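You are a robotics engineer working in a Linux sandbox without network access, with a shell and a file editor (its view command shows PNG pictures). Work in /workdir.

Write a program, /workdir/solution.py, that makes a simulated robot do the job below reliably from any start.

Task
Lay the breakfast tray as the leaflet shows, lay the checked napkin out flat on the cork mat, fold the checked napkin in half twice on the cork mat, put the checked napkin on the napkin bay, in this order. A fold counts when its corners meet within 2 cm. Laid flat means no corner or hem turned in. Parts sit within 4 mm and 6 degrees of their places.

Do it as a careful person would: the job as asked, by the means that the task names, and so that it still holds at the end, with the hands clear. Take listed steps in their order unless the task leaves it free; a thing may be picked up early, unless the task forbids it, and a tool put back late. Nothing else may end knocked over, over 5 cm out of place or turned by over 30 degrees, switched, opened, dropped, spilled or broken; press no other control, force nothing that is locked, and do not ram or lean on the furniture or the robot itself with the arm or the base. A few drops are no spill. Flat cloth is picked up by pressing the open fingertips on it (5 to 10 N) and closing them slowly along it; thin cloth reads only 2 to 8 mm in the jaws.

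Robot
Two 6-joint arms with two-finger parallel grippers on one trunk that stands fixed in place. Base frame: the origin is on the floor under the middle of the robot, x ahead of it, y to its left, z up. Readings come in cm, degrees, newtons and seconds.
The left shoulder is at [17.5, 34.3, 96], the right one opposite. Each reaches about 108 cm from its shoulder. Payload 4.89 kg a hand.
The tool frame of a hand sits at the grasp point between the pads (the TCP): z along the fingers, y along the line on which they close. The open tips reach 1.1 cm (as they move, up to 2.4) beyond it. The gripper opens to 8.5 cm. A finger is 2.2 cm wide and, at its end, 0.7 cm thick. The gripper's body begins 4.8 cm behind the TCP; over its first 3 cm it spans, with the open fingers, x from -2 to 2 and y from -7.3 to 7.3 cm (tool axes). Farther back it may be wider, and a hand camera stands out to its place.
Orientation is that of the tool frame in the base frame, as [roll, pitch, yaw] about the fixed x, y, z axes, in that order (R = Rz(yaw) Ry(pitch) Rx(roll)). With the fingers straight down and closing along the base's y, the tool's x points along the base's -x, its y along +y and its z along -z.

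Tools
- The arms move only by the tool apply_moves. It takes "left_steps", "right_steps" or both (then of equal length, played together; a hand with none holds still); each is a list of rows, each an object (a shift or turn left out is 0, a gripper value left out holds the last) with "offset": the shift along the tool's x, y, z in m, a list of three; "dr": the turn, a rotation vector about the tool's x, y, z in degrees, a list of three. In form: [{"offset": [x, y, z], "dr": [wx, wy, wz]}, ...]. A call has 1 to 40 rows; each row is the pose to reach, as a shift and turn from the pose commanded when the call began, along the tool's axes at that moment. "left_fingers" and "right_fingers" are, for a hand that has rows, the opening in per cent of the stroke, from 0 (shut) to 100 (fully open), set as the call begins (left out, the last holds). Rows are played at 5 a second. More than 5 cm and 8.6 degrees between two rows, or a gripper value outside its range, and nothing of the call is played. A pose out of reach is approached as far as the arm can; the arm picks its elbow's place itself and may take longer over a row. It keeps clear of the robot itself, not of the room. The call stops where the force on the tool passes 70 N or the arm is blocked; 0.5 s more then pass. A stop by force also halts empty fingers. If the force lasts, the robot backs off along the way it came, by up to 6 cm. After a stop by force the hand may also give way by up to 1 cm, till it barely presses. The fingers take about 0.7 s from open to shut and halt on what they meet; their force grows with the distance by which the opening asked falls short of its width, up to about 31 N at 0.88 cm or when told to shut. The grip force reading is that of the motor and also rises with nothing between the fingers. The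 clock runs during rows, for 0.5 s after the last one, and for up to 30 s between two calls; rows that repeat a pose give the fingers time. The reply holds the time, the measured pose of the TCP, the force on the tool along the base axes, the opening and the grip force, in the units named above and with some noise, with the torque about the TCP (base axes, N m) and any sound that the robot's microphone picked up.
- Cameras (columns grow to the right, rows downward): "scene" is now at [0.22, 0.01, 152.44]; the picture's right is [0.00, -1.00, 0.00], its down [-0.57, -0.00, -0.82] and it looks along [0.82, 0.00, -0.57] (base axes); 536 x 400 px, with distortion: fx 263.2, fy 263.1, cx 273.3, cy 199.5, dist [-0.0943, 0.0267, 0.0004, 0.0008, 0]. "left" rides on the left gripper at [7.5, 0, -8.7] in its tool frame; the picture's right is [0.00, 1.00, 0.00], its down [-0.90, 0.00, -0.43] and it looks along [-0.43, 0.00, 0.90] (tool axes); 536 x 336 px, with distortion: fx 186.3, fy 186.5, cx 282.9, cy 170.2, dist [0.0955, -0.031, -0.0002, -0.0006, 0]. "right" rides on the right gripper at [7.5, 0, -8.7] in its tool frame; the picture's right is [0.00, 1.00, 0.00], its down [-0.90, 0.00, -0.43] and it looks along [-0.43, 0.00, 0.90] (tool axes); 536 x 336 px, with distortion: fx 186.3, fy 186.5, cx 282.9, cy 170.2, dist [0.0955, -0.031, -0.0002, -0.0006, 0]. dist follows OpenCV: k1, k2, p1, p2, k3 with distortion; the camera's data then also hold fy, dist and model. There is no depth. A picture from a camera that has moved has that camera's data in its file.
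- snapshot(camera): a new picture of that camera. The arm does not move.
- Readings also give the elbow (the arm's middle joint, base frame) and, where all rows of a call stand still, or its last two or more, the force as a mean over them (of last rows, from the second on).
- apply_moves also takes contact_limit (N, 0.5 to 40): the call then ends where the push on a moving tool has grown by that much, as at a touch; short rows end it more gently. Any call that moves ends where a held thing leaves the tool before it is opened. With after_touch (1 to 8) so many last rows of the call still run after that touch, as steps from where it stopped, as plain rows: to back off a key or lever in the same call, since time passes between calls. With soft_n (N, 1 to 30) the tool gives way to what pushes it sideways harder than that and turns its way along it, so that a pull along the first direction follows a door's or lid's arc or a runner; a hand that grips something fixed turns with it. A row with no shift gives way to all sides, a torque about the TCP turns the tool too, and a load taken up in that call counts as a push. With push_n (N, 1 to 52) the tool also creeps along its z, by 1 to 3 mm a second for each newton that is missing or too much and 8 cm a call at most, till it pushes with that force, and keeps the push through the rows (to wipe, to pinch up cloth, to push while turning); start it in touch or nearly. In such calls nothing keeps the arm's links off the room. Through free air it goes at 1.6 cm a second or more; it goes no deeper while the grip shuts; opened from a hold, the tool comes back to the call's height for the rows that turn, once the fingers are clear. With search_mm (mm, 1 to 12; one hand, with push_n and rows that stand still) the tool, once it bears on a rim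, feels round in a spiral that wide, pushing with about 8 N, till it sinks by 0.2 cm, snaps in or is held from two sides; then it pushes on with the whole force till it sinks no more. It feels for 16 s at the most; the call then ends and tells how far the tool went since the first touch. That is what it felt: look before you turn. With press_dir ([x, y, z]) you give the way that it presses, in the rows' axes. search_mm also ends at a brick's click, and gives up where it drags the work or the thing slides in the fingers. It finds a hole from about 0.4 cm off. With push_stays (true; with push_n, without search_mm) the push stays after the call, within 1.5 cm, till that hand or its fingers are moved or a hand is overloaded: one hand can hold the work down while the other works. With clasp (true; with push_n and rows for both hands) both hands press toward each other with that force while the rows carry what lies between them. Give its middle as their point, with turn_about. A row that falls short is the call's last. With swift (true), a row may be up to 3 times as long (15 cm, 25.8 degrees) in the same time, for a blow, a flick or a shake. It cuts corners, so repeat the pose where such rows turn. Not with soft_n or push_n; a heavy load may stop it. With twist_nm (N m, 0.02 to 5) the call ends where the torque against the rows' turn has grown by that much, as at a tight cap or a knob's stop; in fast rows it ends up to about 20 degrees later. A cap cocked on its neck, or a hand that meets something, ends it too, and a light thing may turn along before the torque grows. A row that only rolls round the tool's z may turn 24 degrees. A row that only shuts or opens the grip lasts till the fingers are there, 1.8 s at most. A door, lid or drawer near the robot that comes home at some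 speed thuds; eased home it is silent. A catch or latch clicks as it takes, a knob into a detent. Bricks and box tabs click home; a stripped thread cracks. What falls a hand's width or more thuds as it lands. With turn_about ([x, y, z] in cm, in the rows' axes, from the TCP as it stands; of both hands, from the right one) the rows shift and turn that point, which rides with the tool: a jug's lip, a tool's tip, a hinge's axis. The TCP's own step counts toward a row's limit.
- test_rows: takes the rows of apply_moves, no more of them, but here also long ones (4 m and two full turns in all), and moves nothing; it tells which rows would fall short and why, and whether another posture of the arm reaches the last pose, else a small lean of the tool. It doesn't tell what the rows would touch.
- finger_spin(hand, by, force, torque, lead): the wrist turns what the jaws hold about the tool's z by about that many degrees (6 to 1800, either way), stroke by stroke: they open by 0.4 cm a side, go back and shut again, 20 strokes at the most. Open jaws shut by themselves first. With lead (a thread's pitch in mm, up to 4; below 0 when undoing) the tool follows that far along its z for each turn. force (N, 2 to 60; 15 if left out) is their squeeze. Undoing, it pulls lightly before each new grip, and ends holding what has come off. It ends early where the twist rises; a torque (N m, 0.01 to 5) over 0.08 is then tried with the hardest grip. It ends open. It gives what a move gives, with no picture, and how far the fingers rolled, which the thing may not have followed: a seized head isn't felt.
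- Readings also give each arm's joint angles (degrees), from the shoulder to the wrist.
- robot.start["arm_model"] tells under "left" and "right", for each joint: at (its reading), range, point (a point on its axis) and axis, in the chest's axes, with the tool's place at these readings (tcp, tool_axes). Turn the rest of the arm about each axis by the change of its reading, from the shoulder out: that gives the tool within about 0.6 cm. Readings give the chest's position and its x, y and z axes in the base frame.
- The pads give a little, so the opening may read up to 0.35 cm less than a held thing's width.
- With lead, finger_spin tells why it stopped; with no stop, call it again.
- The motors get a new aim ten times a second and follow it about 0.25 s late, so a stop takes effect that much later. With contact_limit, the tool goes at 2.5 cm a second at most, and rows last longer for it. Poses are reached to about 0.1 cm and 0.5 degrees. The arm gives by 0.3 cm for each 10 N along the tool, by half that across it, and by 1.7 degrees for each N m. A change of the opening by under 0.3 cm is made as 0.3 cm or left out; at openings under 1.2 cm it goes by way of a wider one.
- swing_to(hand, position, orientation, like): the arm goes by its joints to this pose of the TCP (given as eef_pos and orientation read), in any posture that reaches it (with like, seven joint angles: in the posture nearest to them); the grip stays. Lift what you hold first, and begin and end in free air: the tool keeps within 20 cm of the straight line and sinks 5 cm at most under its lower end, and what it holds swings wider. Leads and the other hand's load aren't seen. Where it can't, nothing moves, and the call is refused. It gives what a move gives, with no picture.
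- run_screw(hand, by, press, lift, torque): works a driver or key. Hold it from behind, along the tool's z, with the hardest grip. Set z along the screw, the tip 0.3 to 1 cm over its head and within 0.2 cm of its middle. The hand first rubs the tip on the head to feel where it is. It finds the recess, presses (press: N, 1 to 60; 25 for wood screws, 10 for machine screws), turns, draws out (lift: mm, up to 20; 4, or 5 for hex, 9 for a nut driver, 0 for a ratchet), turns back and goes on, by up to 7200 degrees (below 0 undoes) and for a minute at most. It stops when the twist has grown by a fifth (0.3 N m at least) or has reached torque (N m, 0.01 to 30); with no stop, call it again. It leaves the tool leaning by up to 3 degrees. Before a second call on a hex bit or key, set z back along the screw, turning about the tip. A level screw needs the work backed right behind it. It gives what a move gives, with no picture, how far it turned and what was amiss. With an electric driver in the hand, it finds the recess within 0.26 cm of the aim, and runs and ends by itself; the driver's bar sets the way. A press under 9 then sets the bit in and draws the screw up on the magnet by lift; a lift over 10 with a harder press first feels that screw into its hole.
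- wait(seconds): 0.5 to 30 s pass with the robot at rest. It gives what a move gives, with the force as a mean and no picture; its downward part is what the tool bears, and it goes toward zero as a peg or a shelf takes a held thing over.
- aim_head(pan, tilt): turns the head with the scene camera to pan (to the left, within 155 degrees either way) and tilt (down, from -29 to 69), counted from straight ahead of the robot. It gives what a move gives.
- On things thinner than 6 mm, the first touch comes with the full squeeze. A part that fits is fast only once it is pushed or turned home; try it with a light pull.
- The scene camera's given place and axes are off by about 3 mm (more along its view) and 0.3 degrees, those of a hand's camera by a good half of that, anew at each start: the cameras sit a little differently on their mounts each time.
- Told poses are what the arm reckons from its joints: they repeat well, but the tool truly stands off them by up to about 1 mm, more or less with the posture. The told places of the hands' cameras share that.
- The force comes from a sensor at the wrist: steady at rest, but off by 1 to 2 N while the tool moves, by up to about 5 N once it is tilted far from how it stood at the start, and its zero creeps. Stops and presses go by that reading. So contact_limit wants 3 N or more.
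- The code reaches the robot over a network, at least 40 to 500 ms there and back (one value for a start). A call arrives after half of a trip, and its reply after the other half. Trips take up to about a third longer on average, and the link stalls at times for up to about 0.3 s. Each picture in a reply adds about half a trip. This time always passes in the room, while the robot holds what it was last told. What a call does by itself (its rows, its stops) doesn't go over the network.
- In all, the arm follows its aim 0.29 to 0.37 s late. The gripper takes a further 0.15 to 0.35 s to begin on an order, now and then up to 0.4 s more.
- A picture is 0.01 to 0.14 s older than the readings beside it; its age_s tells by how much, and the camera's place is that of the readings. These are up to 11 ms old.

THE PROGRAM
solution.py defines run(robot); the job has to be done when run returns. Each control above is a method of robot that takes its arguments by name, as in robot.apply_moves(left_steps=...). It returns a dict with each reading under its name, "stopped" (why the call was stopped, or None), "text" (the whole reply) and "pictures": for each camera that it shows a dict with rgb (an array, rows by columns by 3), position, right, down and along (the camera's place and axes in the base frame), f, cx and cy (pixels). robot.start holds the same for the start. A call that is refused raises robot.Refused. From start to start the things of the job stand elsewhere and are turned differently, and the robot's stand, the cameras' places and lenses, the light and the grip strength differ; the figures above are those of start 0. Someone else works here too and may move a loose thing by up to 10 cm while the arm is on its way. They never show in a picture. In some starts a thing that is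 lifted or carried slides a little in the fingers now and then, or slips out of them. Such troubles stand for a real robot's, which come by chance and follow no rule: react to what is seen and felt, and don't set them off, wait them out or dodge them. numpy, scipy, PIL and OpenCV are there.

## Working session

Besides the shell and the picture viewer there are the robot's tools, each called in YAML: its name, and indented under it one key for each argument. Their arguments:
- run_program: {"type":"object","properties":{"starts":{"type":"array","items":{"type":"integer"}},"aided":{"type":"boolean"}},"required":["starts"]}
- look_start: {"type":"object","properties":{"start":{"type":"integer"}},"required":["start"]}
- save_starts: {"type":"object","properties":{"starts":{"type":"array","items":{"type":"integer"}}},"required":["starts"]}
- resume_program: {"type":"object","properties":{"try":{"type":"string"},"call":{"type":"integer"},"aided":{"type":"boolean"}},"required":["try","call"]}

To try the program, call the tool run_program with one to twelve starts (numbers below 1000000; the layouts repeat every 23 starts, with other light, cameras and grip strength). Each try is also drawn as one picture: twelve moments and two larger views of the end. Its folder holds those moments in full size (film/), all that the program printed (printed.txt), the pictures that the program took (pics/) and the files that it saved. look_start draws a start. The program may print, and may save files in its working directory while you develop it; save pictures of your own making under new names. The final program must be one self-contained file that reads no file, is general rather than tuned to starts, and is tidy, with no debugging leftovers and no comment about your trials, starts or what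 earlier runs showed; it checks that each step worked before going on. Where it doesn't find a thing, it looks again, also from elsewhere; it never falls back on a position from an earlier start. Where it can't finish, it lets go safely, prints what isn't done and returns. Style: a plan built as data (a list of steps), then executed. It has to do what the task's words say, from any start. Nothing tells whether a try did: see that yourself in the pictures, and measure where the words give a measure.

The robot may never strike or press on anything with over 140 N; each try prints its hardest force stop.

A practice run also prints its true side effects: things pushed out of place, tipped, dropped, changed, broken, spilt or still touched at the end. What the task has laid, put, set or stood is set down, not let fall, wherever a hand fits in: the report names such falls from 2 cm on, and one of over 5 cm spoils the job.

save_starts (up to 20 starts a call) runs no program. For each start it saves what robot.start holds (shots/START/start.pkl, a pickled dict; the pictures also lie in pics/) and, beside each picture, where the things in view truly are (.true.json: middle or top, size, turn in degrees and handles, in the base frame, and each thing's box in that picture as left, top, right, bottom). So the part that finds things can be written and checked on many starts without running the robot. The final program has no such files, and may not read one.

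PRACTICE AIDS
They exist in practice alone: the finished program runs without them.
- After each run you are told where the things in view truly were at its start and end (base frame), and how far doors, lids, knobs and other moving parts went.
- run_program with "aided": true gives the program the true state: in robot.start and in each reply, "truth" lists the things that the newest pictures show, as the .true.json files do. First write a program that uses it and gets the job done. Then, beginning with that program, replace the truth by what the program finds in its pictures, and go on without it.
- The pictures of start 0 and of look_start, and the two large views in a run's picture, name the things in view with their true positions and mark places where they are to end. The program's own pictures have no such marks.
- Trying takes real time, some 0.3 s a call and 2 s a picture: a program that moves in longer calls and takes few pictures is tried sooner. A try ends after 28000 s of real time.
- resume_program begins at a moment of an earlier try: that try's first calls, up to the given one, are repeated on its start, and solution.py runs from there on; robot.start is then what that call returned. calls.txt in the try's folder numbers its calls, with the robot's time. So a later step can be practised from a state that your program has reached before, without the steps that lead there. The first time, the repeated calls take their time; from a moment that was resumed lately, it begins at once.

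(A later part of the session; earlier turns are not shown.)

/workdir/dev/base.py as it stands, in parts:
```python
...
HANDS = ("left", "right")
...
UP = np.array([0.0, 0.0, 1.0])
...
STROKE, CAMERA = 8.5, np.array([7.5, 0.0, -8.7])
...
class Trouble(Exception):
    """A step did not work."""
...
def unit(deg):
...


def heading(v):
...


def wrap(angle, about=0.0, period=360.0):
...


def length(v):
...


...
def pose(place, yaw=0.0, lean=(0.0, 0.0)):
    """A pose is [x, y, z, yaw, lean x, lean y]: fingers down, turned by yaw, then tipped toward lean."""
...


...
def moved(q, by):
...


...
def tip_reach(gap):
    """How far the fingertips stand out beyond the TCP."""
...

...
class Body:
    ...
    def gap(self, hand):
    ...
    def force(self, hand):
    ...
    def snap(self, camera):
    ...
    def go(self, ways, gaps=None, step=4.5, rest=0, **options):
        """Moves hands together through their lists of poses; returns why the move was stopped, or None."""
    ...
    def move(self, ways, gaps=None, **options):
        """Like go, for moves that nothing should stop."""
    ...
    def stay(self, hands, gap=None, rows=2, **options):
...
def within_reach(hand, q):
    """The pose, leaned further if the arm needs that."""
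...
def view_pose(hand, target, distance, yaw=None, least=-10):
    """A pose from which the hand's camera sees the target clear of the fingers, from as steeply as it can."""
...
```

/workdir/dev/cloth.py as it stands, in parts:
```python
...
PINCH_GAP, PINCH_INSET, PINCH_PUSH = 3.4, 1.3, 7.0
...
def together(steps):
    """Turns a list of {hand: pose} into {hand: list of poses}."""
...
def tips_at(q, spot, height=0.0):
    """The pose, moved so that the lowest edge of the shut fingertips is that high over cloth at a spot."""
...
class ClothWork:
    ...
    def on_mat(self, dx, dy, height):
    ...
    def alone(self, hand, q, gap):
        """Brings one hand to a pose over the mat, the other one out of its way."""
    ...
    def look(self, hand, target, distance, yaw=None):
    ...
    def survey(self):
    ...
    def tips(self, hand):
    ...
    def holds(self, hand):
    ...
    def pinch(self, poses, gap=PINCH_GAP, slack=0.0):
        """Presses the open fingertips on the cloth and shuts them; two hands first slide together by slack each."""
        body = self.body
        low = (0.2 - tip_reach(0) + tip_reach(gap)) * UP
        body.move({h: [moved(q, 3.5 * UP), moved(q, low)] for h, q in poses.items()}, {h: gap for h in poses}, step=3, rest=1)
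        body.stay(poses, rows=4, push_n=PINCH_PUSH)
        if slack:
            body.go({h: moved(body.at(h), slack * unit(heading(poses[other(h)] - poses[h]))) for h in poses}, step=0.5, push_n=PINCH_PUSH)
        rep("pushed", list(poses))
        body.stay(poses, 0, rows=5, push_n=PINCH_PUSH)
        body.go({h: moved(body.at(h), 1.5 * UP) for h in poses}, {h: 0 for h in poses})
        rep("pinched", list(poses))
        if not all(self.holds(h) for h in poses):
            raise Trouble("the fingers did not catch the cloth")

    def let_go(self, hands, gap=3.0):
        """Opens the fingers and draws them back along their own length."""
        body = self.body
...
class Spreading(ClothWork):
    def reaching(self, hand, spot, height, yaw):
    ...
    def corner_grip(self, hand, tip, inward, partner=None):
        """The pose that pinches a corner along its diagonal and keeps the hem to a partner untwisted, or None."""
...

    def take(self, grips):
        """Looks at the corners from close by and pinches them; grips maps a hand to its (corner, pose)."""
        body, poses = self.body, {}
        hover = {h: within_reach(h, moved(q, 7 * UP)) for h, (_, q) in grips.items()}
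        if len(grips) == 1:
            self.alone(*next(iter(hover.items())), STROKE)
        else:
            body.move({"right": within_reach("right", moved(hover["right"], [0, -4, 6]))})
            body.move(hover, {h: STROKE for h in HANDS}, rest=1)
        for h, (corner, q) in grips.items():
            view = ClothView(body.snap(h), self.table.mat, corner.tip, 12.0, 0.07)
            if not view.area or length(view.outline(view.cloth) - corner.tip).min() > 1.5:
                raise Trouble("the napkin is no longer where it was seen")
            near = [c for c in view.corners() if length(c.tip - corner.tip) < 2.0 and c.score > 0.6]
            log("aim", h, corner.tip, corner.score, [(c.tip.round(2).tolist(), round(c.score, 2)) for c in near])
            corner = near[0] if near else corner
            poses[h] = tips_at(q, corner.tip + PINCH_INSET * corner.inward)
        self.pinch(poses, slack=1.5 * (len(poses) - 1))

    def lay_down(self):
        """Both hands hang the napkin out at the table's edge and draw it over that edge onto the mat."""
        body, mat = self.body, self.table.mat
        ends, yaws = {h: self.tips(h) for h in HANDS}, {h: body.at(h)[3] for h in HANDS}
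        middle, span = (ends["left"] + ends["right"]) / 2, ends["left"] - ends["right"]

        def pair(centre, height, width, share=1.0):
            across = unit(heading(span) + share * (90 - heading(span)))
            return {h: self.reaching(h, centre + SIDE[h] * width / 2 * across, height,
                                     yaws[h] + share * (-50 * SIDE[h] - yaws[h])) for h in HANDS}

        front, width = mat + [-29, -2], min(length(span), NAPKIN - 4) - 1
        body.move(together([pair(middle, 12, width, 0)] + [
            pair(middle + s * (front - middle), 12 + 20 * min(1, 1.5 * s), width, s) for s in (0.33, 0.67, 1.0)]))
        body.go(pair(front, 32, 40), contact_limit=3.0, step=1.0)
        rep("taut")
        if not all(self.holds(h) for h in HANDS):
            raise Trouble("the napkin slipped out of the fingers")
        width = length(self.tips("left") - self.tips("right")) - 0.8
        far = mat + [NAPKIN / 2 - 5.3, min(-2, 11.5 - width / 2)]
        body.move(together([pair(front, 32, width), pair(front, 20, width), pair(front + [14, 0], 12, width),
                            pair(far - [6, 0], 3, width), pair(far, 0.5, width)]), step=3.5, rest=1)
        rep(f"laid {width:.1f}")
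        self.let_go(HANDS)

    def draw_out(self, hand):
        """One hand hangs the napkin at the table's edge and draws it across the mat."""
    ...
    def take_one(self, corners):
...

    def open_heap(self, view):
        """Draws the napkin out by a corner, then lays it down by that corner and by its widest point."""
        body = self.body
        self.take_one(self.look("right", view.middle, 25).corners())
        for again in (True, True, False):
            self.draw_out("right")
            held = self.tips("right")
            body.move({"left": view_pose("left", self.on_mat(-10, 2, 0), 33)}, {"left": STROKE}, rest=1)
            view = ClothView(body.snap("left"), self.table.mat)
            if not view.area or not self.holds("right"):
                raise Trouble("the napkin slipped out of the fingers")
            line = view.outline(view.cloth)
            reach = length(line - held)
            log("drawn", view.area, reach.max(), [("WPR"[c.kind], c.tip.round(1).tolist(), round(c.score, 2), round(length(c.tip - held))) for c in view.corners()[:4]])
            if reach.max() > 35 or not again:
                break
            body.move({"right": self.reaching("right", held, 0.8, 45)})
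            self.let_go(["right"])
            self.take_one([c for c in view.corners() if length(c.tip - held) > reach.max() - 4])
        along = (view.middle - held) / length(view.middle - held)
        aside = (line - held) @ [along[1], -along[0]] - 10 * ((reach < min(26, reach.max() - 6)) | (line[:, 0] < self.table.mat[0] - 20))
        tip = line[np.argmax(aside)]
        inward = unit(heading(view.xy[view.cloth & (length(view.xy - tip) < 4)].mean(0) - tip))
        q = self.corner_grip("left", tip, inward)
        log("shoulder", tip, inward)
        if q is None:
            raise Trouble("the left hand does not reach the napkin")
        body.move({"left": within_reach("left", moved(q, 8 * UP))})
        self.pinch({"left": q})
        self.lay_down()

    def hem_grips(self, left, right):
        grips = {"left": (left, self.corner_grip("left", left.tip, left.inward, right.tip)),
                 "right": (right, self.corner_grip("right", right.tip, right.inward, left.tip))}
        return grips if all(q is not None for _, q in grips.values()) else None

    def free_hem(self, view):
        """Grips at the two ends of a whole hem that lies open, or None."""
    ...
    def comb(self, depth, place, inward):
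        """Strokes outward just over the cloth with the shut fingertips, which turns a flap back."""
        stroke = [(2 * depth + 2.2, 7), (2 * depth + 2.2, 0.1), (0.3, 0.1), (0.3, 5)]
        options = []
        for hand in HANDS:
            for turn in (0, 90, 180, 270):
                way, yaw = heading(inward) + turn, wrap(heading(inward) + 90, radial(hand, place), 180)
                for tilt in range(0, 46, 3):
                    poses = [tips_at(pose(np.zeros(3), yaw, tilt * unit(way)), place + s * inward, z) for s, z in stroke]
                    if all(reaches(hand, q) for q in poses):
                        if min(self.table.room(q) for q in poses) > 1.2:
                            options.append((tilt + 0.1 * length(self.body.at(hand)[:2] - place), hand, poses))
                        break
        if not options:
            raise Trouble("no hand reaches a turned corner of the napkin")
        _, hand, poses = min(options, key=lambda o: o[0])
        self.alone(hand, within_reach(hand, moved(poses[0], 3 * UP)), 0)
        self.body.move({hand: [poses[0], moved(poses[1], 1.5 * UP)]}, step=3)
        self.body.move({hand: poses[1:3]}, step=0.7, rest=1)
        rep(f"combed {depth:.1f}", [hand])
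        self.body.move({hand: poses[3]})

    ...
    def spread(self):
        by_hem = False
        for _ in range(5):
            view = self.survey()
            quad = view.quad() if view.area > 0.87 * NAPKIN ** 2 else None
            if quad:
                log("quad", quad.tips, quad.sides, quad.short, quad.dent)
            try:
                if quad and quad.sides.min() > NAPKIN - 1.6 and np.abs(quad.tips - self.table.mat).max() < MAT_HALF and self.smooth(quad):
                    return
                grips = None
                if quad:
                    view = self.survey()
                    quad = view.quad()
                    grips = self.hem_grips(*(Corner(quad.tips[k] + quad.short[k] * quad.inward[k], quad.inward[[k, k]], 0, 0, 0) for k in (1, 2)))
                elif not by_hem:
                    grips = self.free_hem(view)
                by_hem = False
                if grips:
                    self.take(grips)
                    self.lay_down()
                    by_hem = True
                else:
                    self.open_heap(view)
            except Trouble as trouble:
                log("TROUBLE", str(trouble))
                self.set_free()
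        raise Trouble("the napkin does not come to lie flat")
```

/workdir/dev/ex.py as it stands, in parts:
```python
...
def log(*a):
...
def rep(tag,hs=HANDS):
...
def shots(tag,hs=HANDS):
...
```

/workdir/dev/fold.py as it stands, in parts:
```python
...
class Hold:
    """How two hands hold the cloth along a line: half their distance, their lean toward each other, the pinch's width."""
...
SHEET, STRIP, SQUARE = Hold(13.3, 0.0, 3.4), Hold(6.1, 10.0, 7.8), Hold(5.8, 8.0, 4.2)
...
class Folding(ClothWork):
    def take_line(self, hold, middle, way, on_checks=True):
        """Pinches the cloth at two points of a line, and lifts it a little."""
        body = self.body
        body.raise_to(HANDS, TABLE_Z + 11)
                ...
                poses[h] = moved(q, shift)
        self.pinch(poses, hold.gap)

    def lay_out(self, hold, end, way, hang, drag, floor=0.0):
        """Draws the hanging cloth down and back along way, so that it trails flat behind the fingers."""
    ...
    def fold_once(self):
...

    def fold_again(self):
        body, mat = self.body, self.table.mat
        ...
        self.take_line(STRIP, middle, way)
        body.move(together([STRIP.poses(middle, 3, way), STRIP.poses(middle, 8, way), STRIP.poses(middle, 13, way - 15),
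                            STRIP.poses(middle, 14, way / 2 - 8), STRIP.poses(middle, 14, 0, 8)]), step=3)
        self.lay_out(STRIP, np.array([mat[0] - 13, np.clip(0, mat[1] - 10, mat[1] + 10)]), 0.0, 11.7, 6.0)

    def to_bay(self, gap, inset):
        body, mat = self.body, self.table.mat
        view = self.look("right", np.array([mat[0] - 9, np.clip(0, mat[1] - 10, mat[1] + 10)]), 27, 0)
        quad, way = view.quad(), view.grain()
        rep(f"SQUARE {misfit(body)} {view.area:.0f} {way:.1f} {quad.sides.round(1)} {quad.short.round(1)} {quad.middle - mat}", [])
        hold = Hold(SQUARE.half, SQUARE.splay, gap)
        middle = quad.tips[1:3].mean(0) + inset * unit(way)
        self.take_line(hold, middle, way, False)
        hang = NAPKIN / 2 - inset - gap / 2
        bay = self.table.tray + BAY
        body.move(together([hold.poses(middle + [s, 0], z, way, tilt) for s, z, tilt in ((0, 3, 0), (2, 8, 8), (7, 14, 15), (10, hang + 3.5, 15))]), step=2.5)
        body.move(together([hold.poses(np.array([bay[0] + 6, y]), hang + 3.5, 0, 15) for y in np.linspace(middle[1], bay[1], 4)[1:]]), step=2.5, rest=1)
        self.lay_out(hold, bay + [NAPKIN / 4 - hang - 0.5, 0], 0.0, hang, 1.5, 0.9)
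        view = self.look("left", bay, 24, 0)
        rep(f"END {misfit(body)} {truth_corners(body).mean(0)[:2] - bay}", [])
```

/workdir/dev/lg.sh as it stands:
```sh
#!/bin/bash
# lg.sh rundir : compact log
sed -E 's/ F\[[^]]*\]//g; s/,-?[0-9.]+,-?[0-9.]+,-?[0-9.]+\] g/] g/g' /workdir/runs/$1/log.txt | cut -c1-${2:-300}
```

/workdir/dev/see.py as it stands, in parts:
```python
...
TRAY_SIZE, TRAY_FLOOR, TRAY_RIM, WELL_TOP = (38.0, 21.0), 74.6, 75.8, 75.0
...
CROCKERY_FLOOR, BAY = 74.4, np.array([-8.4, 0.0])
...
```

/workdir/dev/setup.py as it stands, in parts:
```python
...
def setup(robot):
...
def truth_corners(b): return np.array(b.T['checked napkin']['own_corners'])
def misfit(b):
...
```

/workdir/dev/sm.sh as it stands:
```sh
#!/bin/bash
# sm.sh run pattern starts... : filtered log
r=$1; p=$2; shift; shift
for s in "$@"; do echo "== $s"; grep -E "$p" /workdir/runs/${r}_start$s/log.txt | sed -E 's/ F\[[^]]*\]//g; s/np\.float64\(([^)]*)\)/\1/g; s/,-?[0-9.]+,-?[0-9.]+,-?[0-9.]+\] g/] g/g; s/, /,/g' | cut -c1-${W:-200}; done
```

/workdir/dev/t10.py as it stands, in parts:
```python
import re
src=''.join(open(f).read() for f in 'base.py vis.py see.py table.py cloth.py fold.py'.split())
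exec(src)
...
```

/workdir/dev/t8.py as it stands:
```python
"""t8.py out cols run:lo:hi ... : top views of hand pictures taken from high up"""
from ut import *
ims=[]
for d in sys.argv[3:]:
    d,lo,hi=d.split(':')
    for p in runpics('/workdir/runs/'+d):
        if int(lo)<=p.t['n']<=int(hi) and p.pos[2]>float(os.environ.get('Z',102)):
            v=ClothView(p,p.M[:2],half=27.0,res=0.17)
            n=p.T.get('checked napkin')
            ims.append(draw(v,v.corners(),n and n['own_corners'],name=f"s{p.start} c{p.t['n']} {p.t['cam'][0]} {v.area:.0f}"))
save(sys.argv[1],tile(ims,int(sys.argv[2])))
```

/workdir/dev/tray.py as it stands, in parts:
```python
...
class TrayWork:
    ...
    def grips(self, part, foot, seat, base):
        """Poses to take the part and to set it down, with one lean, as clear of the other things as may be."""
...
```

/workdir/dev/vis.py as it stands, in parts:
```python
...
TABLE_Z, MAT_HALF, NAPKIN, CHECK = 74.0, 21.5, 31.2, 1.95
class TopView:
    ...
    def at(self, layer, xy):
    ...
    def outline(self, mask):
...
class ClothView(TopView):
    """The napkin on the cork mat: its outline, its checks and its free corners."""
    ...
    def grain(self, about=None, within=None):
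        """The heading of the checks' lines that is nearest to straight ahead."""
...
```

```bash
cd /workdir/dev; W=210 ./sm.sh 032 'drawn [0-9]|TROUBLE|survey|aim|shoulder|FLAT' 3 0 | cut -c1-230 | head -70; Z=96 python3 t8.py ../tmp/a.png 5 032_start3:0:120
```

```text
== 3
[2.5 c3] survey 193:  [[84.6,-18.4,74.1],[87.0,-31.7,74.3],[88.9,-22.5,81.1],[93.2,-10.5,74.1]] 0.19
[7.4 c7] aim right [86.69,-31.89] 0.92 [([86.65,-31.83],0.93)]
[26.0 c15] drawn 489.33 29.59 [('W',[66.1,-29.9],0.9,29),('P',[85.0,-9.2],0.87,25),('W',[96.2,-36.1],0.4,4),('P',[98.8,-32.3],0.31,4)]
[39.1 c22] aim right [66.06,-29.9] 0.9 [([65.84,-29.46],0.98)]
[59.0 c30] drawn 350.54 36.12 [('R',[62.3,-34.1],0.71,33),('P',[59.6,-26.0],0.65,36),('P',[96.6,-31.6],0.56,2),('R',[62.8,-25.2],0.53,33)]
[59.0 c30] shoulder [71.7,-19.0] [-0.25,-0.97]
[89.4 c44] survey 366:  [[97.5,-33.5,75.1],[93.8,-3.8,74.3],[81.0,-2.4,74.2],[95.4,-6.3,76.5]] 0.37
[94.6 c48] aim right [82.34,2.75] 0.81 [([83.1,2.2],0.82)]
[113.2 c56] drawn 361.65 34.52 [('P',[72.4,-31.1],0.83,23),('W',[61.7,-22.8],0.78,35),('W',[75.7,-13.0],0.72,27),('P',[63.8,-21.0],0.69,33)]
[125.4 c63] aim right [61.73,-22.76] 0.78 []
[134.4 c67] TROUBLE the fingers did not catch the cloth
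[141.8 c71] survey 355:  [[58.8,-24.2,72.9],[71.7,-16.3,74.1],[95.6,-35.8,74.1],[70.7,-30.4,74.5]] 0.4
[147.6 c75] aim right [70.49,-30.63] 0.93 [([70.55,-30.39],0.94)]
[167.4 c83] drawn 609.32 33.12 [('W',[66.3,-35.7],0.89,29),('W',[79.1,-6.7],0.56,30),('P',[81.8,-35.0],0.46,14),('W',[96.2,-35.9],0.43,4)]
[179.3 c90] aim right [79.06,-6.68] 0.56 [([79.04,-6.68],0.6)]
[198.0 c98] drawn 475.99 28.23 [('W',[67.9,-27.0],0.89,28),('P',[77.1,-10.1],0.85,28),('P',[80.2,-37.0],0.6,16),('W',[97.3,-37.2],0.39,6)]
[209.9 c105] aim right [67.89,-27.01] 0.89 [([68.01,-26.65],0.94)]
[228.3 c113] drawn 330.18 29.76 [('P',[76.1,-13.4],0.94,27),('R',[76.8,-34.1],0.88,18),('W',[95.6,-35.2],0.42,3),('P',[97.0,-31.6],0.41,2)]
[228.3 c113] shoulder [76.2,-13.7] [-0.03,-1.0]
[258.1 c127] survey 888:  [[96.6,-31.5,75.5],[96.8,-4.7,74.8],[65.7,-4.1,74.1],[68.9,-35.3,74.1]] 0.9
[260.1 c129] survey 889:  [[96.6,-31.5,75.5],[96.8,-4.7,74.8],[65.7,-4.1,74.1],[68.9,-35.3,74.1]] 0.9
[270.2 c132] aim left [65.39,-4.83] 0 [([65.42,-4.28],0.99)]
[270.2 c133] aim right [68.32,-34.99] 0 [([69.06,-35.34],0.99)]
[302.3 c147] survey 967:  [[66.2,-34.4,74.7],[67.2,-3.5,74.5],[97.0,-4.4,75.2],[95.9,-33.1,75.1]] 0.98
[332.5 c163] FLAT:  [[66.2,-34.4,74.7],[67.2,-3.5,74.5],[97.0,-4.4,75.2],[97.0,-34.2,75.5]] 0.99
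[335.4 c165] survey 967:  [[66.2,-34.4,74.7],[67.2,-3.5,74.5],[97.0,-4.4,75.2],[97.0,-34.2,75.5]] 0.99
[351.7 c174]    SHORT {'left': ([86.0,-3.7,92.6,-90.0,0.0,0.0],[83.9,-4.8,89.5,-90.8,0.2,-0.3]),'right': ([86.0,-30.3,92.6,90.0,0.0,0.0],[84.4,-31.1,90.6,89.6,0.1,0.1])} ['left hand out of reach,approached as f
== 0
[3.3 c3] survey 187:  [[75.4,-9.8,74.1],[85.2,-18.0,74.3],[80.0,-14.5,78.3],[72.6,-2.9,74.1]] 0.19
[9.1 c7] aim right [72.49,-2.74] 0.85 [([72.61,-3.02],0.92)]
[26.9 c15] drawn 601.96 37.12 [('W',[61.9,-12.4],0.88,34),('P',[63.9,-1.6],0.86,37),('P',[66.4,-23.6],0.67,29),('R',[62.4,-7.6],0.54,36)]
[26.9 c15] shoulder [77.1,1.5] [-0.38,-0.92]
[57.8 c29] survey 750:  [[69.6,-16.7,74.1],[81.6,11.8,74.1],[87.4,-0.3,74.1],[96.0,-26.7,75.3]] 0.75
[67.5 c32] aim left [81.38,11.77] 0.94 [([81.47,11.59],0.98)]
[67.5 c33] aim right [69.55,-16.74] 0.92 [([69.77,-16.73],1.0)]
[77.1 c38] TROUBLE the fingers did not catch the cloth
[90.0 c43] survey 754:  [[70.0,-15.7,75.2],[81.3,10.5,74.1],[87.3,-0.2,74.1],[95.3,-26.5,75.2]] 0.75
[95.4 c47] aim right [96.72,-28.12] 0.79 []
[113.5 c55] drawn 610.12 37.12 [('P',[63.8,-1.5],0.94,37),('W',[62.2,-12.4],0.85,34),('R',[62.4,-6.2],0.79,36),('P',[66.8,-24.0],0.64,28)]
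[113.5 c55] shoulder [78.2,1.3] [-0.42,-0.91]
[144.0 c69] survey 760:  [[70.3,-15.5,74.9],[81.7,12.4,74.1],[88.9,2.4,74.1],[96.2,-24.6,75.5]] 0.76
[154.1 c72] aim left [81.69,12.78] 0.89 []
[154.1 c73] aim right [69.95,-15.76] 0.84 [([70.08,-15.33],0.92)]
[186.8 c87] survey 973:  [[97.1,-24.5,74.8],[97.1,4.4,75.3],[67.2,7.2,74.1],[66.2,-24.0,74.1]] 0.98
[217.3 c103] FLAT:  [[97.2,-24.6,74.7],[98.3,5.7,75.0],[67.3,7.3,74.1],[66.4,-23.9,74.1]] 0.98
[220.2 c105] survey 978:  [[97.2,-24.6,74.7],[98.3,5.7,75.0],[67.3,7.3,74.1],[66.4,-23.9,74.1]] 0.98
[256.6 c121] survey 499:  [[81.2,-22.3,75.4],[80.7,8.2,75.1],[81.2,8.2,74.1],[79.5,-22.4,75.3]] 0.5
```

View /workdir/tmp/a.png

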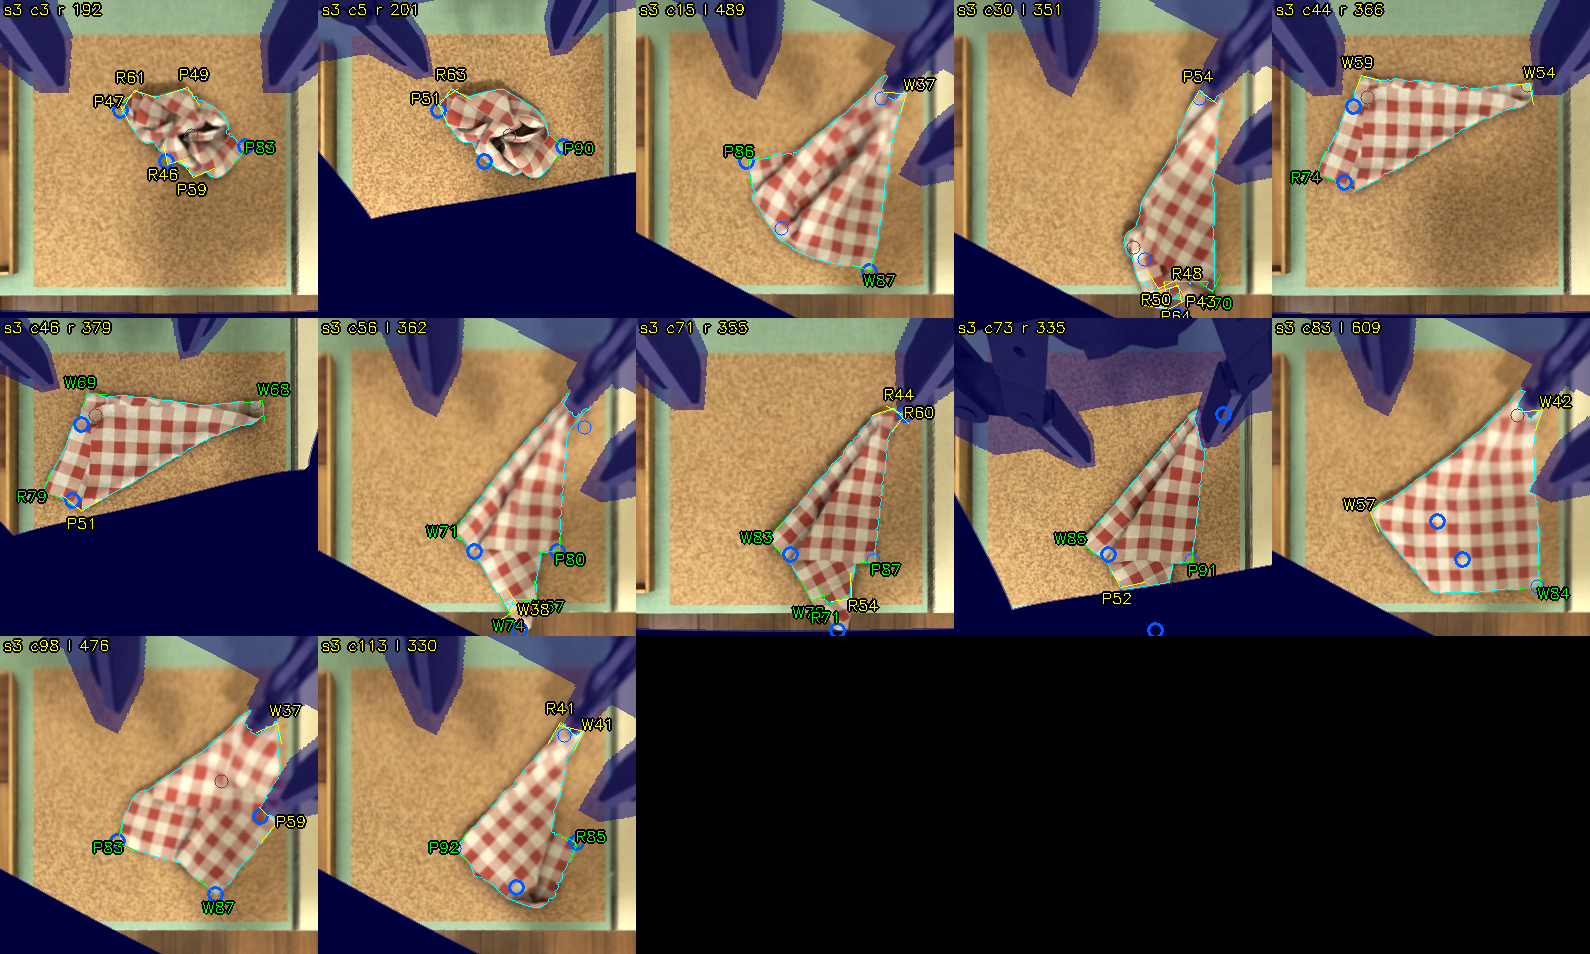

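```bash
cd /workdir/dev; python3 - <<'EOF'
s=open('cloth.py').read()
a=s.index('    def take(self, grips):'); b=s.index('    def lay_down(self):')
s=s[:a]+'''    def take(self, grips):
        """Looks at the corners from close by and pinches them; grips maps a hand to its (corner, pose)."""
        body = self.body
        hover = {h: within_reach(h, moved(q, 7 * UP)) for h, (_, q) in grips.items()}
        if len(grips) == 1:
            self.alone(*next(iter(hover.items())), STROKE)
        else:
            body.move({"right": within_reach("right", moved(hover["right"], [0, -4, 6]))})
        empty = list(grips)
        for deeper in (0.0, 0.2, 0.6):
            body.move({h: hover[h] for h in empty}, {h: STROKE for h in empty}, rest=2)
            poses = {}
            for h in empty:
                corner, q = grips[h]
                view = ClothView(body.snap(h), self.table.mat, corner.tip, 12.0, 0.07)
                near = [c for c in view.corners() if length(c.tip - corner.tip) < 3.5]
                log("aim", h, corner.tip, corner.score, [(c.tip.round(2).tolist(), round(c.score, 2)) for c in near])
                if near:
                    corner = max(near, key=lambda c: c.score - 0.12 * length(c.tip - corner.tip))
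                elif not view.area or length(view.outline(view.cloth) - corner.tip).min() > 1.5:
                    raise Trouble("the napkin is no longer where it was seen")
                poses[h] = tips_at(q, corner.tip + (PINCH_INSET + deeper) * corner.inward)
            self.pinch(poses, slack=1.5 * (len(poses) - 1))
            empty = [h for h in grips if not self.holds(h)]
            if not empty:
                return
        raise Trouble("the fingers do not catch the cloth")

'''+s[b:]
s=s.replace('''        rep("pinched", list(poses))
        if not all(self.holds(h) for h in poses):
            raise Trouble("the fingers did not catch the cloth")
''','''        rep("pinched", list(poses))

    def check_grip(self, hands=HANDS):
        if not all(self.holds(h) for h in hands):
            raise Trouble("the napkin is not in the fingers")
''')
s=s.replace('''        if not all(self.holds(h) for h in HANDS):
            raise Trouble("the napkin slipped out of the fingers")
        width =''','''        self.check_grip()
        width =''')
a=s.index('    def open_heap(self, view):'); b=s.index('    def hem_grips(')
s=s[:a]+'''    def open_heap(self, view):
        """Draws the napkin out by a corner, then lays it down by that corner and by the next one, or its widest point."""
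        body = self.body
        self.take_one((view if view.area > 300 else self.look("right", view.middle, 25)).corners())
        for again in (True, False):
            self.draw_out("right")
            held = self.tips("right")
            body.move({"left": view_pose("left", self.on_mat(-10, 2, 0), 33)}, {"left": STROKE}, rest=1)
            view = ClothView(body.snap("left"), self.table.mat)
            self.check_grip(["right"])
            if not view.area:
                raise Trouble("the napkin is not to be seen on the mat")
            line, corners = view.outline(view.cloth), view.corners()
            reach, along = length(line - held), unit(heading(view.middle - held) - 90)
            free = [c for c in corners if c.score > 0.8 and 22 < length(c.tip - held) < NAPKIN and (c.tip - held) @ along > 2]
            log("drawn", view.area, reach.max(), len(free), [("WPR"[c.kind], c.tip.round(1).tolist(), round(c.score, 2), round(length(c.tip - held))) for c in corners[:4]])
            if free or reach.max() > 33 or not again:
                break
            body.move({"right": self.reaching("right", held, 0.8, 45)})
            self.let_go(["right"])
            self.take_one([c for c in corners if length(c.tip - held) > reach.max() - 4])
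        aside = (line - held) @ along - 10 * ((reach < min(26, reach.max() - 6)) | (line[:, 0] < self.table.mat[0] - 20))
        tip = free[0].tip if free else line[np.argmax(aside)]
        inward = unit(heading(view.xy[view.cloth & (length(view.xy - tip) < 4)].mean(0) - tip))
        log("shoulder", tip, inward)
        for deeper in (0.0, 0.5, 1.0):
            q = self.corner_grip("left", tip + deeper * inward, inward)
            if q is None:
                raise Trouble("the left hand does not reach the napkin")
            body.move({"left": within_reach("left", moved(q, 8 * UP))}, {"left": STROKE})
            self.pinch({"left": q})
            if self.holds("left"):
                break
        self.check_grip()
        self.lay_down()

'''+s[b:]
s=s.replace("for tilt in range(0, 46, 3):","for tilt in range(0, 58, 3):").replace("for _ in range(5):\n            view = self.survey()","for _ in range(6):\n            view = self.survey()")
open('cloth.py','w').write(s)

s=open('fold.py').read()
s=s.replace("        self.pinch(poses, hold.gap)\n","        self.pinch(poses, hold.gap)\n        self.check_grip()\n")
s=s.replace("def fold_again(self):","def fold_again(self, turn):")
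a=s.index("        body.move(together([STRIP.poses(middle, 3, way)"); b=s.index("    def to_bay(")
s=s[:a]+'''        body.move(together([STRIP.poses(middle, 3, way), STRIP.poses(middle, 8, way), STRIP.poses(middle, 13, way - 15),
                            STRIP.poses(middle, 14, way / 2 - 8), STRIP.poses(middle, 14, 0, 8)]), step=3)
        self.centre = np.array([mat[0] - 9 + 1.5 * (turn != 0), np.clip(0, mat[1] - 10, mat[1] + 10)])
        self.lay_out(STRIP, self.centre - 3.9 * unit(turn), turn, 11.7, 6.0)

    def see_square(self, turn):
        body, mat = self.body, self.table.mat
        view = self.look("right", self.centre, 27, 0)
        quad, way = view.quad(), wrap(view.grain(), turn, 90)
        rep(f"SQUARE {misfit(body)} {view.area:.0f} {way:.1f} {quad.sides.round(1)} {quad.short.round(1)} {quad.middle - mat}", [])
        return quad.tips[np.argsort(quad.tips @ unit(way))[:2]].mean(0), way

    def drag_to_bay(self, gap, inset, turn):
        body, mat = self.body, self.table.mat
        crease, way = self.see_square(turn)
        spot, bay = crease + inset * unit(way), self.table.tray + BAY

        def hand(c, z, way, tilt=0.0):
            return within_reach("left", tips_at(pose(np.zeros(3), way + 90, tilt * unit(way)), c, z))

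        self.alone("left", hand(spot, 8, way), STROKE)
        self.pinch({"left": hand(spot, 0, way)}, gap)
        self.check_grip(["left"])
        shots("taken", ["left"])
        goal = bay + [0, NAPKIN / 4 - inset - gap / 4]
        rim = np.array([goal[0], self.table.tray[1] - TRAY_SIZE[1] / 2])
        body.move({"left": [hand(spot - unit(way), 3, way, 5), hand((spot - 4 * unit(way) + rim) / 2 - [1, 1], 6, way / 2 - 45, 15), hand(rim, 7, -90, 20)]}, step=1.5, rest=1)
        shots("at rim", ["left"])
        body.move({"left": [hand(rim + [0, 6], 6, -90, 25), hand(goal - [0, 4], 2.8, -90, 30), hand(goal, 1.7, -90, 30)]}, step=1.5, rest=1)
        shots("in bay", ["left"])
        self.let_go(["left"], 2.0)
        view = self.look("left", bay, 24, 0)
        rep(f"END {misfit(body)} {truth_corners(body).mean(0)[:2] - bay}", [])

'''+s[b:]
a=s.index('        view = self.look("right", np.array([mat[0] - 9'); b=s.index("        hold = Hold(SQUARE.half")
s=s[:a]+"        crease, way = self.see_square(0)\n"+s[b:]
s=s.replace("middle = quad.tips[1:3].mean(0) + inset","middle = crease + inset")
open('fold.py','w').write(s)
EOF
cat > e26.py <<'EOF'

def run(robot):
    b,t,r,n=setup(robot)
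    two={1:(4.2,1.6),4:(3.4,1.1),7:(4.2,1.6),8:(5.0,2.0),19:(3.4,1.1),2:(4.2,1.6)}
    one={13:(4.2,1.6),18:(3.4,1.1),5:(4.2,1.6),6:(5.0,2.0),21:(4.2,1.6),10:(3.4,1.1)}
    log('variant',two.get(n),one.get(n))
    try:
        Spreading(b,t).spread(); rep('FLAT',[])
        w=Folding(b,t); w.fold_once(); w.fold_again(0 if n in two else -55)
        if n in two: w.to_bay(*two[n])
        else: w.drag_to_bay(*one[n],-55)
    except Exception: log(traceback.format_exc()); print(traceback.format_exc()[-100:])
EOF
cat > e27.py <<'EOF'

def run(robot):
    b,t,r,n=setup(robot)
    try:
        w=Folding(b,t); w.fold_once(); w.fold_again(0); w.to_bay(4.2,1.6)
    except Exception: log(traceback.format_exc()); print(traceback.format_exc()[-100:])
EOF
./mk.sh base.py vis.py see.py ex.py table.py cloth.py fold.py setup.py e27.py
```

```text
(no output)
```

resume_program:
  try: "032_start4"
  call: 70
  aided: true

```text
start 4: the program ran to its end; ended at 266 s after 58 calls; force stops 0; side effects: none; picture: runs/036_start4/film.png
truly, at the start (base frame, cm): juice glass middle [98.1, 48.2, 78.2], turned 1.0 degrees; salt shaker middle [93.2, 41.6, 77.6], turned 1.0 degrees; marmalade pot middle [87.6, 48.2, 76.6], turned 1.0 degrees; egg cup middle [77.4, 48.4, 76.3], turned 1.0 degrees; marmalade pot lid middle [82.2, 42.2, 75.8], turned 1.0 degrees; boiled egg middle [70.7, 42.3, 77.5], turned 1.0 degrees; checked napkin middle [82.1, -15.5, 75.8], its own corners [[75.9, -15.2, 74.1], [84.4, -24.1, 74.2], [94.5, -18.2, 74.1], [78.9, -3.4, 74.1]], 26% lying open; cork mat top [85.0, -12.0, 74.0], turned -90.0 degrees; napkin bay top [76.6, 22.5, 74.6], turned -90.0 degrees
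truly, at the end (base frame, cm): juice glass middle [98.1, 48.2, 78.2], turned 1.0 degrees; salt shaker middle [93.2, 41.6, 77.6], turned 1.0 degrees; marmalade pot middle [87.6, 48.2, 76.6], turned 1.0 degrees; egg cup middle [77.4, 48.4, 76.3], turned 1.0 degrees; marmalade pot lid middle [82.2, 42.2, 75.8], turned 1.0 degrees; boiled egg middle [70.7, 42.3, 77.5], turned 1.0 degrees; checked napkin middle [77.3, 23.2, 74.9], its own corners [[84.8, 15.8, 75.9], [83.1, 17.9, 74.7], [86.0, 17.4, 75.2], [86.2, 17.5, 75.0]], 26% lying open; cork mat top [85.0, -12.0, 74.0], turned -90.0 degrees; napkin bay top [76.6, 22.5, 74.6], turned -90.0 degrees; breakfast tray middle [85.0, 22.5, 74.9], turned -90.0 degrees; crockery tray middle [84.7, 45.5, 75.0], turned -89.0 degrees; breakfast leaflet middle [121.8, 23.5, 87.3], turned -93.0 degrees
```

```bash
cd /workdir/dev; ./lg.sh 036_start4 260; cat sheet.py | head -20; ls ../runs/036_start4/pics | tr '\n' ' '
```

```text
[142.2 c2] survey 972:  [[97.9,0.9,74.9],[97.0,-29.5,75.3],[66.7,-30.2,74.5],[66.6,1.1,74.4]] 0.98
[148.9 c5] line [81.6, -1.97] [0.45, 0.0]
[148.9 c6] line [81.64, -26.57] [0.35, 0.0]
[154.5 c8] pushed: l [82.1,-1.0,76.4] g3.43/0.3 | r [82.0,-27.5,76.4] g3.4/0.9 [[97.9,0.9,74.9],[97.0,-29.5,75.3],[66.7,-30.2,74.5],[66.6,1.1,74.4]] 0.98
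[162.2 c10] pinched: l [82.1,-1.0,77.6] g0.2/17.4 | r [82.1,-27.6,77.6] g0.17/44.5 [[96.4,1.0,74.9],[95.5,-29.7,75.3],[68.3,-30.5,74.5],[67.9,0.9,74.4]] 0.9
[167.1 c14] hung: l [96.4,-2.9,91.3] g0.2/17.2 | r [87.4,-28.0,91.4] g0.17/44.6 [[99.9,-2.3,75.2],[90.0,-30.8,75.9],[87.2,-30.9,75.2],[96.6,-1.4,74.7]] 0.12
[172.1 c15] laid: l [74.3,5.1,77.2] g0.2/17.2 | r [65.2,-20.0,77.1] g0.17/45.5 [[89.8,1.6,74.9],[78.6,-27.1,75.5],[78.3,-27.9,74.1],[89.5,1.3,74.1]] 0.5
[175.8 c17] let go: l [70.6,6.5,82.9] g1.82/0.0 | r [61.5,-18.5,82.8] g1.75/0.1 [[89.9,1.6,74.9],[78.7,-27.1,75.4],[78.3,-27.9,74.1],[89.5,1.3,74.1]] 0.51
[184.1 c21] survey 498:  [[89.9,1.6,74.9],[78.7,-27.1,75.4],[78.3,-27.9,74.1],[89.5,1.3,74.1]] 0.51
[184.1 c21] STRIP 498 70.0 [32.1 15.6 31.3 15.6] [ 0.1 -0.1  0.2  0.6] [-8.049959    1.64688321]:  [[89.9,1.6,74.9],[78.7,-27.1,75.4],[78.3,-27.9,74.1],[89.5,1.3,74.1]] 0.51
[191.7 c24] line [72.2, -8.5] [-0.02, -0.06]
[191.7 c25] line [81.78, -11.99] [0.01, 0.02]
[195.7 c27] pushed: l [71.9,-8.5,75.7] g7.89/2.6 | r [82.2,-12.1,75.7] g7.85/1.4 [[89.9,1.6,74.9],[78.7,-27.1,75.4],[78.3,-27.9,74.1],[89.5,1.3,74.1]] 0.51
[204.0 c29] pinched: l [71.8,-8.4,77.8] g0.26/20.3 | r [82.3,-12.2,77.8] g0.26/44.7 [[88.6,-2.6,74.9],[80.2,-23.1,75.4],[79.8,-24.0,74.1],[88.4,-2.0,74.1]] 0.38
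[210.8 c33] hung: l [91.6,3.6,89.4] g0.26/19.7 | r [91.6,-7.6,89.4] g0.26/44.5 [[93.8,-10.2,75.6],[89.7,-8.9,75.9],[90.8,-8.5,74.1],[90.8,-9.0,74.1]] 0.06
[215.2 c34] laid: l [70.7,3.7,77.3] g0.26/20.3 | r [70.8,-7.6,77.3] g0.26/44.6 [[83.5,-10.5,75.1],[83.0,-9.9,74.1],[84.5,-8.7,74.1],[84.8,-9.5,74.1]] 0.23
[218.9 c36] let go: l [66.7,4.9,82.9] g1.75/0.1 | r [66.8,-8.9,82.8] g1.75/0.1 [[83.7,-10.8,75.1],[83.1,-10.1,74.1],[84.6,-9.0,74.1],[84.9,-9.8,74.1]] 0.26
[227.4 c40] SQUARE planar 2.0 3d 2.2 270 -1.7 [16.8 16.6 16.  16.5] [0.5 1.2 0.1 0.6] [-8.53369546  9.57634957]:  [[83.7,-10.8,75.1],[83.1,-10.1,74.1],[84.6,-9.0,74.1],[84.9,-9.8,74.1]] 0.26
[237.2 c44] pushed: l [70.0,2.8,76.5] g4.19/0.5 | r [69.6,-7.9,76.5] g4.19/0.4 [[83.7,-10.8,75.1],[83.1,-10.1,74.1],[84.6,-9.0,74.1],[84.9,-9.8,74.1]] 0.26
[240.9 c46] pinched: l [70.0,2.8,77.8] g0.26/44.4 | r [69.6,-7.9,78.0] g0.26/45.0 [[81.5,-10.6,74.7],[81.9,-9.4,74.1],[83.3,-8.3,74.2],[83.6,-8.8,74.3]] 0.23
[249.2 c51] hung: l [86.7,27.9,90.3] g0.26/44.9 | r [86.8,17.0,90.3] g0.26/45.3 [[90.5,16.0,76.1],[85.1,17.4,75.8],[85.9,17.4,74.7],[86.0,18.0,74.8]] 0.08
[253.0 c52] laid: l [70.6,28.0,78.2] g0.26/44.9 | r [70.6,17.1,78.2] g0.26/44.2 [[84.7,15.8,76.0],[83.1,17.9,74.6],[85.9,17.3,75.3],[86.2,17.5,75.2]] 0.23
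[256.9 c54] let go: l [66.6,28.9,83.8] g1.75/0.0 | r [66.6,16.2,83.9] g1.75/0.1 [[84.8,15.8,75.9],[83.1,17.9,74.7],[86.0,17.4,75.2],[86.2,17.5,75.0]] 0.26
[265.6 c58] END planar 3.1 3d 3.1 [ 8.425 -5.35 ]:  [[84.8,15.8,75.9],[83.1,17.9,74.7],[86.0,17.4,75.2],[86.2,17.5,75.0]] 0.26
#!/usr/bin/env python3
"""sheet.py out cols scale [flip] files..."""
import sys,cv2,numpy as np,os
out,cols,sc=sys.argv[1],int(sys.argv[2]),float(sys.argv[3]); fs=sys.argv[4:]
flip=fs[0]=='flip'
if flip: fs=fs[1:]
ims=[]
for f in fs:
    im=cv2.imread(f)
    if flip and 'scene' not in f: im=im[::-1,::-1].copy()
    im=cv2.resize(im,None,fx=sc,fy=sc,interpolation=cv2.INTER_CUBIC if sc>1 else cv2.INTER_AREA)
    p=f.split('/'); lab=(p[-3].split('_')[-1].replace('start','s')+' ' if len(p)>2 and p[-2] in('pics','film') else (p[-2].split('_')[-1].replace('start','s')+' ' if len(p)>1 else ''))+p[-1][:-4]
    cv2.putText(im,lab,(3,13),0,0.45,(0,0,0),3);cv2.putText(im,lab,(3,13),0,0.45,(0,255,255),1)
    ims.append(im)
H=max(i.shape[0] for i in ims);W=max(i.shape[1] for i in ims)
ims=[cv2.copyMakeBorder(i,0,H-i.shape[0],0,W-i.shape[1],0) for i in ims]
while len(ims)%cols: ims.append(np.zeros_like(ims[0]))
cv2.imwrite(out,np.vstack([np.hstack(ims[k:k+cols]) for k in range(0,len(ims),cols)]))
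093_right.json 093_right.png 095_right.json 095_right.png 099_left.json 099_left.png 100_right.json 100_right.png 108_left.json 108_left.png 109_right.json 109_right.png 118_right.json 118_right.png 121_left.json 121_left.png 122_right.json 122_right.png 131_left.json 131_left.png 132_right.json 132_right.png 140_right.json 140_right.png 152_left.json 152_left.png 153_right.json 153_right.png 161_left.json 161_left.png 
```

```bash
cd /workdir/runs/036_start4/pics; python3 ../../../dev/sheet.py /workdir/tmp/a.png 4 0.9 flip 108_left.png 109_right.png 118_right.png 121_left.png 131_left.png 132_right.png 140_right.png 152_left.png 153_right.png 161_left.png
```

```text
(no output)
```

View /workdir/tmp/a.png

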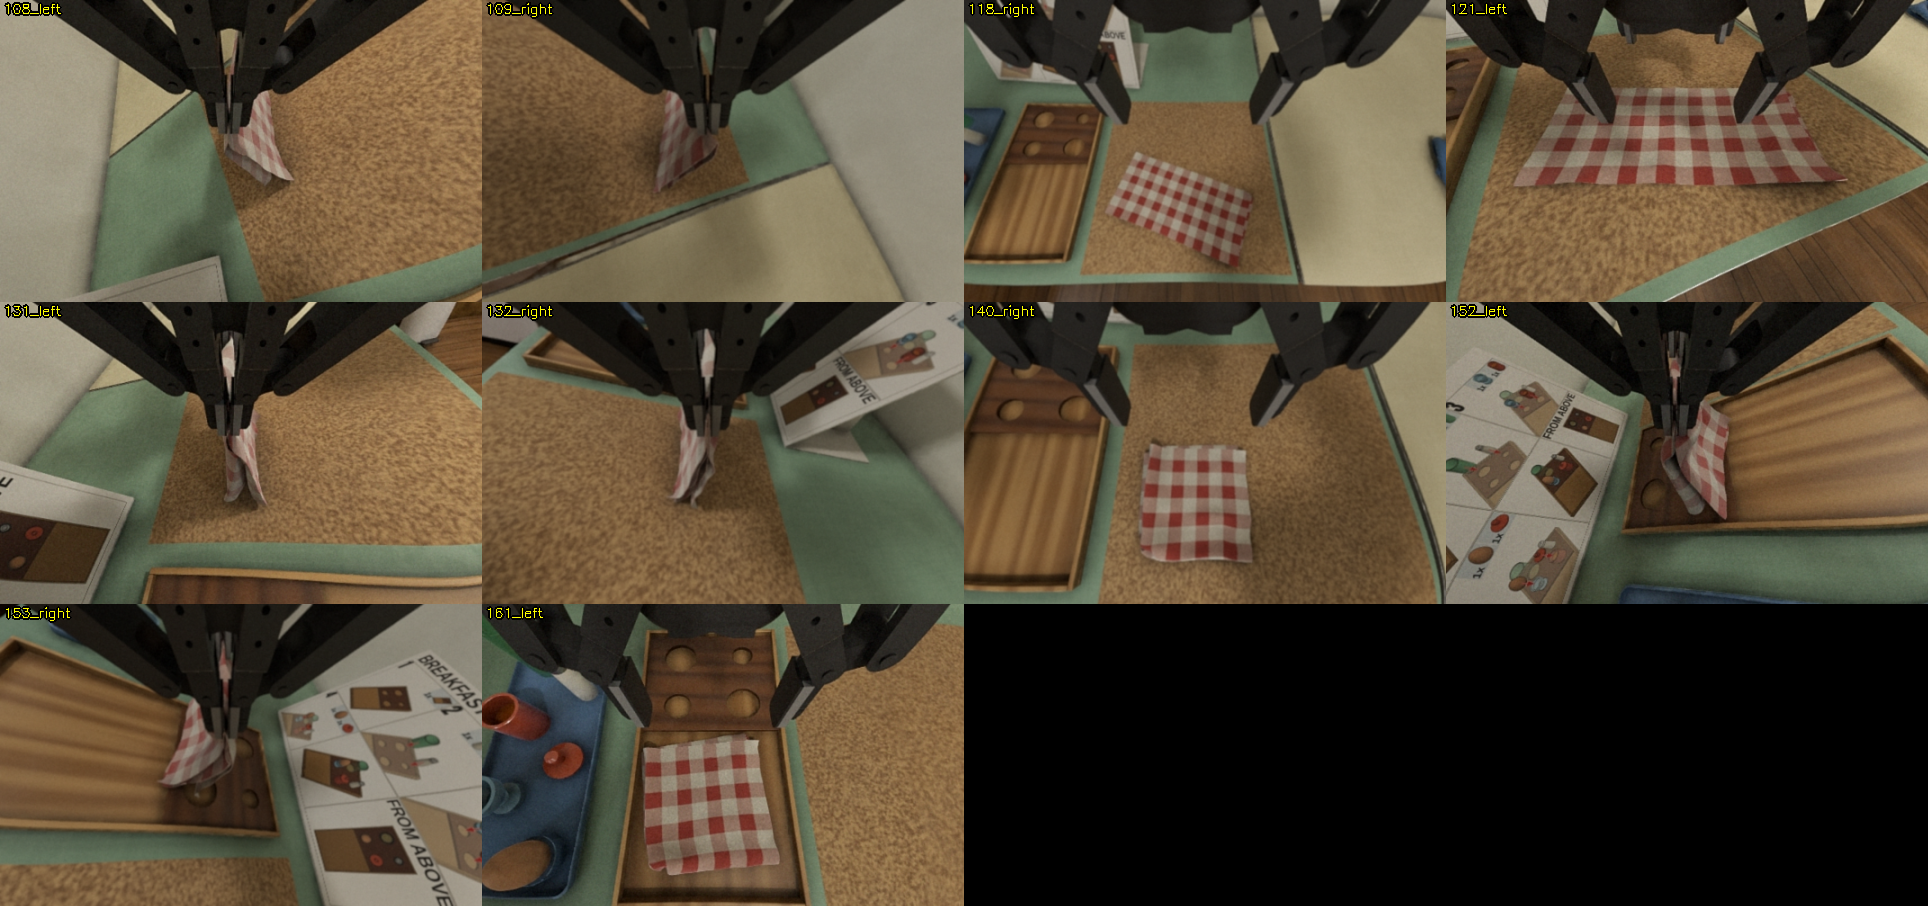

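```bash
cd /workdir/dev; sed -n '90,98p' ../runs/036_start4/calls.txt | cut -c1-120
cat > e28.py <<'EOF'

def run(robot):
    b,t,r,n=setup(robot); w=Folding(b,t)
    b.snap('left'); C0=truth_corners(b); way=70.0; mid=np.array([77.0,-10.27])
    def show(tag):
        d=truth_corners(b)-C0
        log(tag,f"g {b.gap('left')} {b.gap('right')} Fz {b.force('left')[2]} {b.force('right')[2]} z {b.at('left')[2]:.2f}",'along',(d[:,:2]@unit(way))[[0,3,1,2]],'across',(d[:,:2]@unit(way-90))[[0,3,1,2]],'z',(C0+d)[[0,3,1,2],2])
    try:
        poses=STRIP.poses(mid,0,way); gap=7.8
        low = (0.2 - tip_reach(0) + tip_reach(gap)) * UP
        b.move({h: [moved(q, 3.5 * UP), moved(q, low)] for h, q in poses.items()}, {h: gap for h in poses}, step=3, rest=1)
        b.stay(poses, rows=4, push_n=7); show('pushed')
        for g in (7.0,6.2,5.4,4.6,3.8,3.0,2.2,1.4,0):
            b.stay(poses, g, rows=3, push_n=7); show(f'closing {g}')
            if g in (5.4,3.0,0): b.snap('left'); b.snap('right')
        b.go({h: moved(b.at(h), 1.5 * UP) for h in poses}, {h: 0 for h in poses}); show('lifted')
        b.move(together([STRIP.poses(mid,z,way) for z in (3,8,14)]),step=3,rest=3); show('hung'); b.snap('left'); b.snap('right')
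    except Exception: log(traceback.format_exc()); print(traceback.format_exc()[-100:])
EOF
./mk.sh base.py vis.py see.py ex.py table.py cloth.py fold.py setup.py e28.py
```

```text
90 184.1 s apply_moves
91 184.3 s snapshot
92 190.1 s apply_moves
93 191.7 s apply_moves
94 191.9 s snapshot
95 192.2 s snapshot
96 194.0 s apply_moves
97 195.7 s apply_moves
98 202.3 s apply_moves
```

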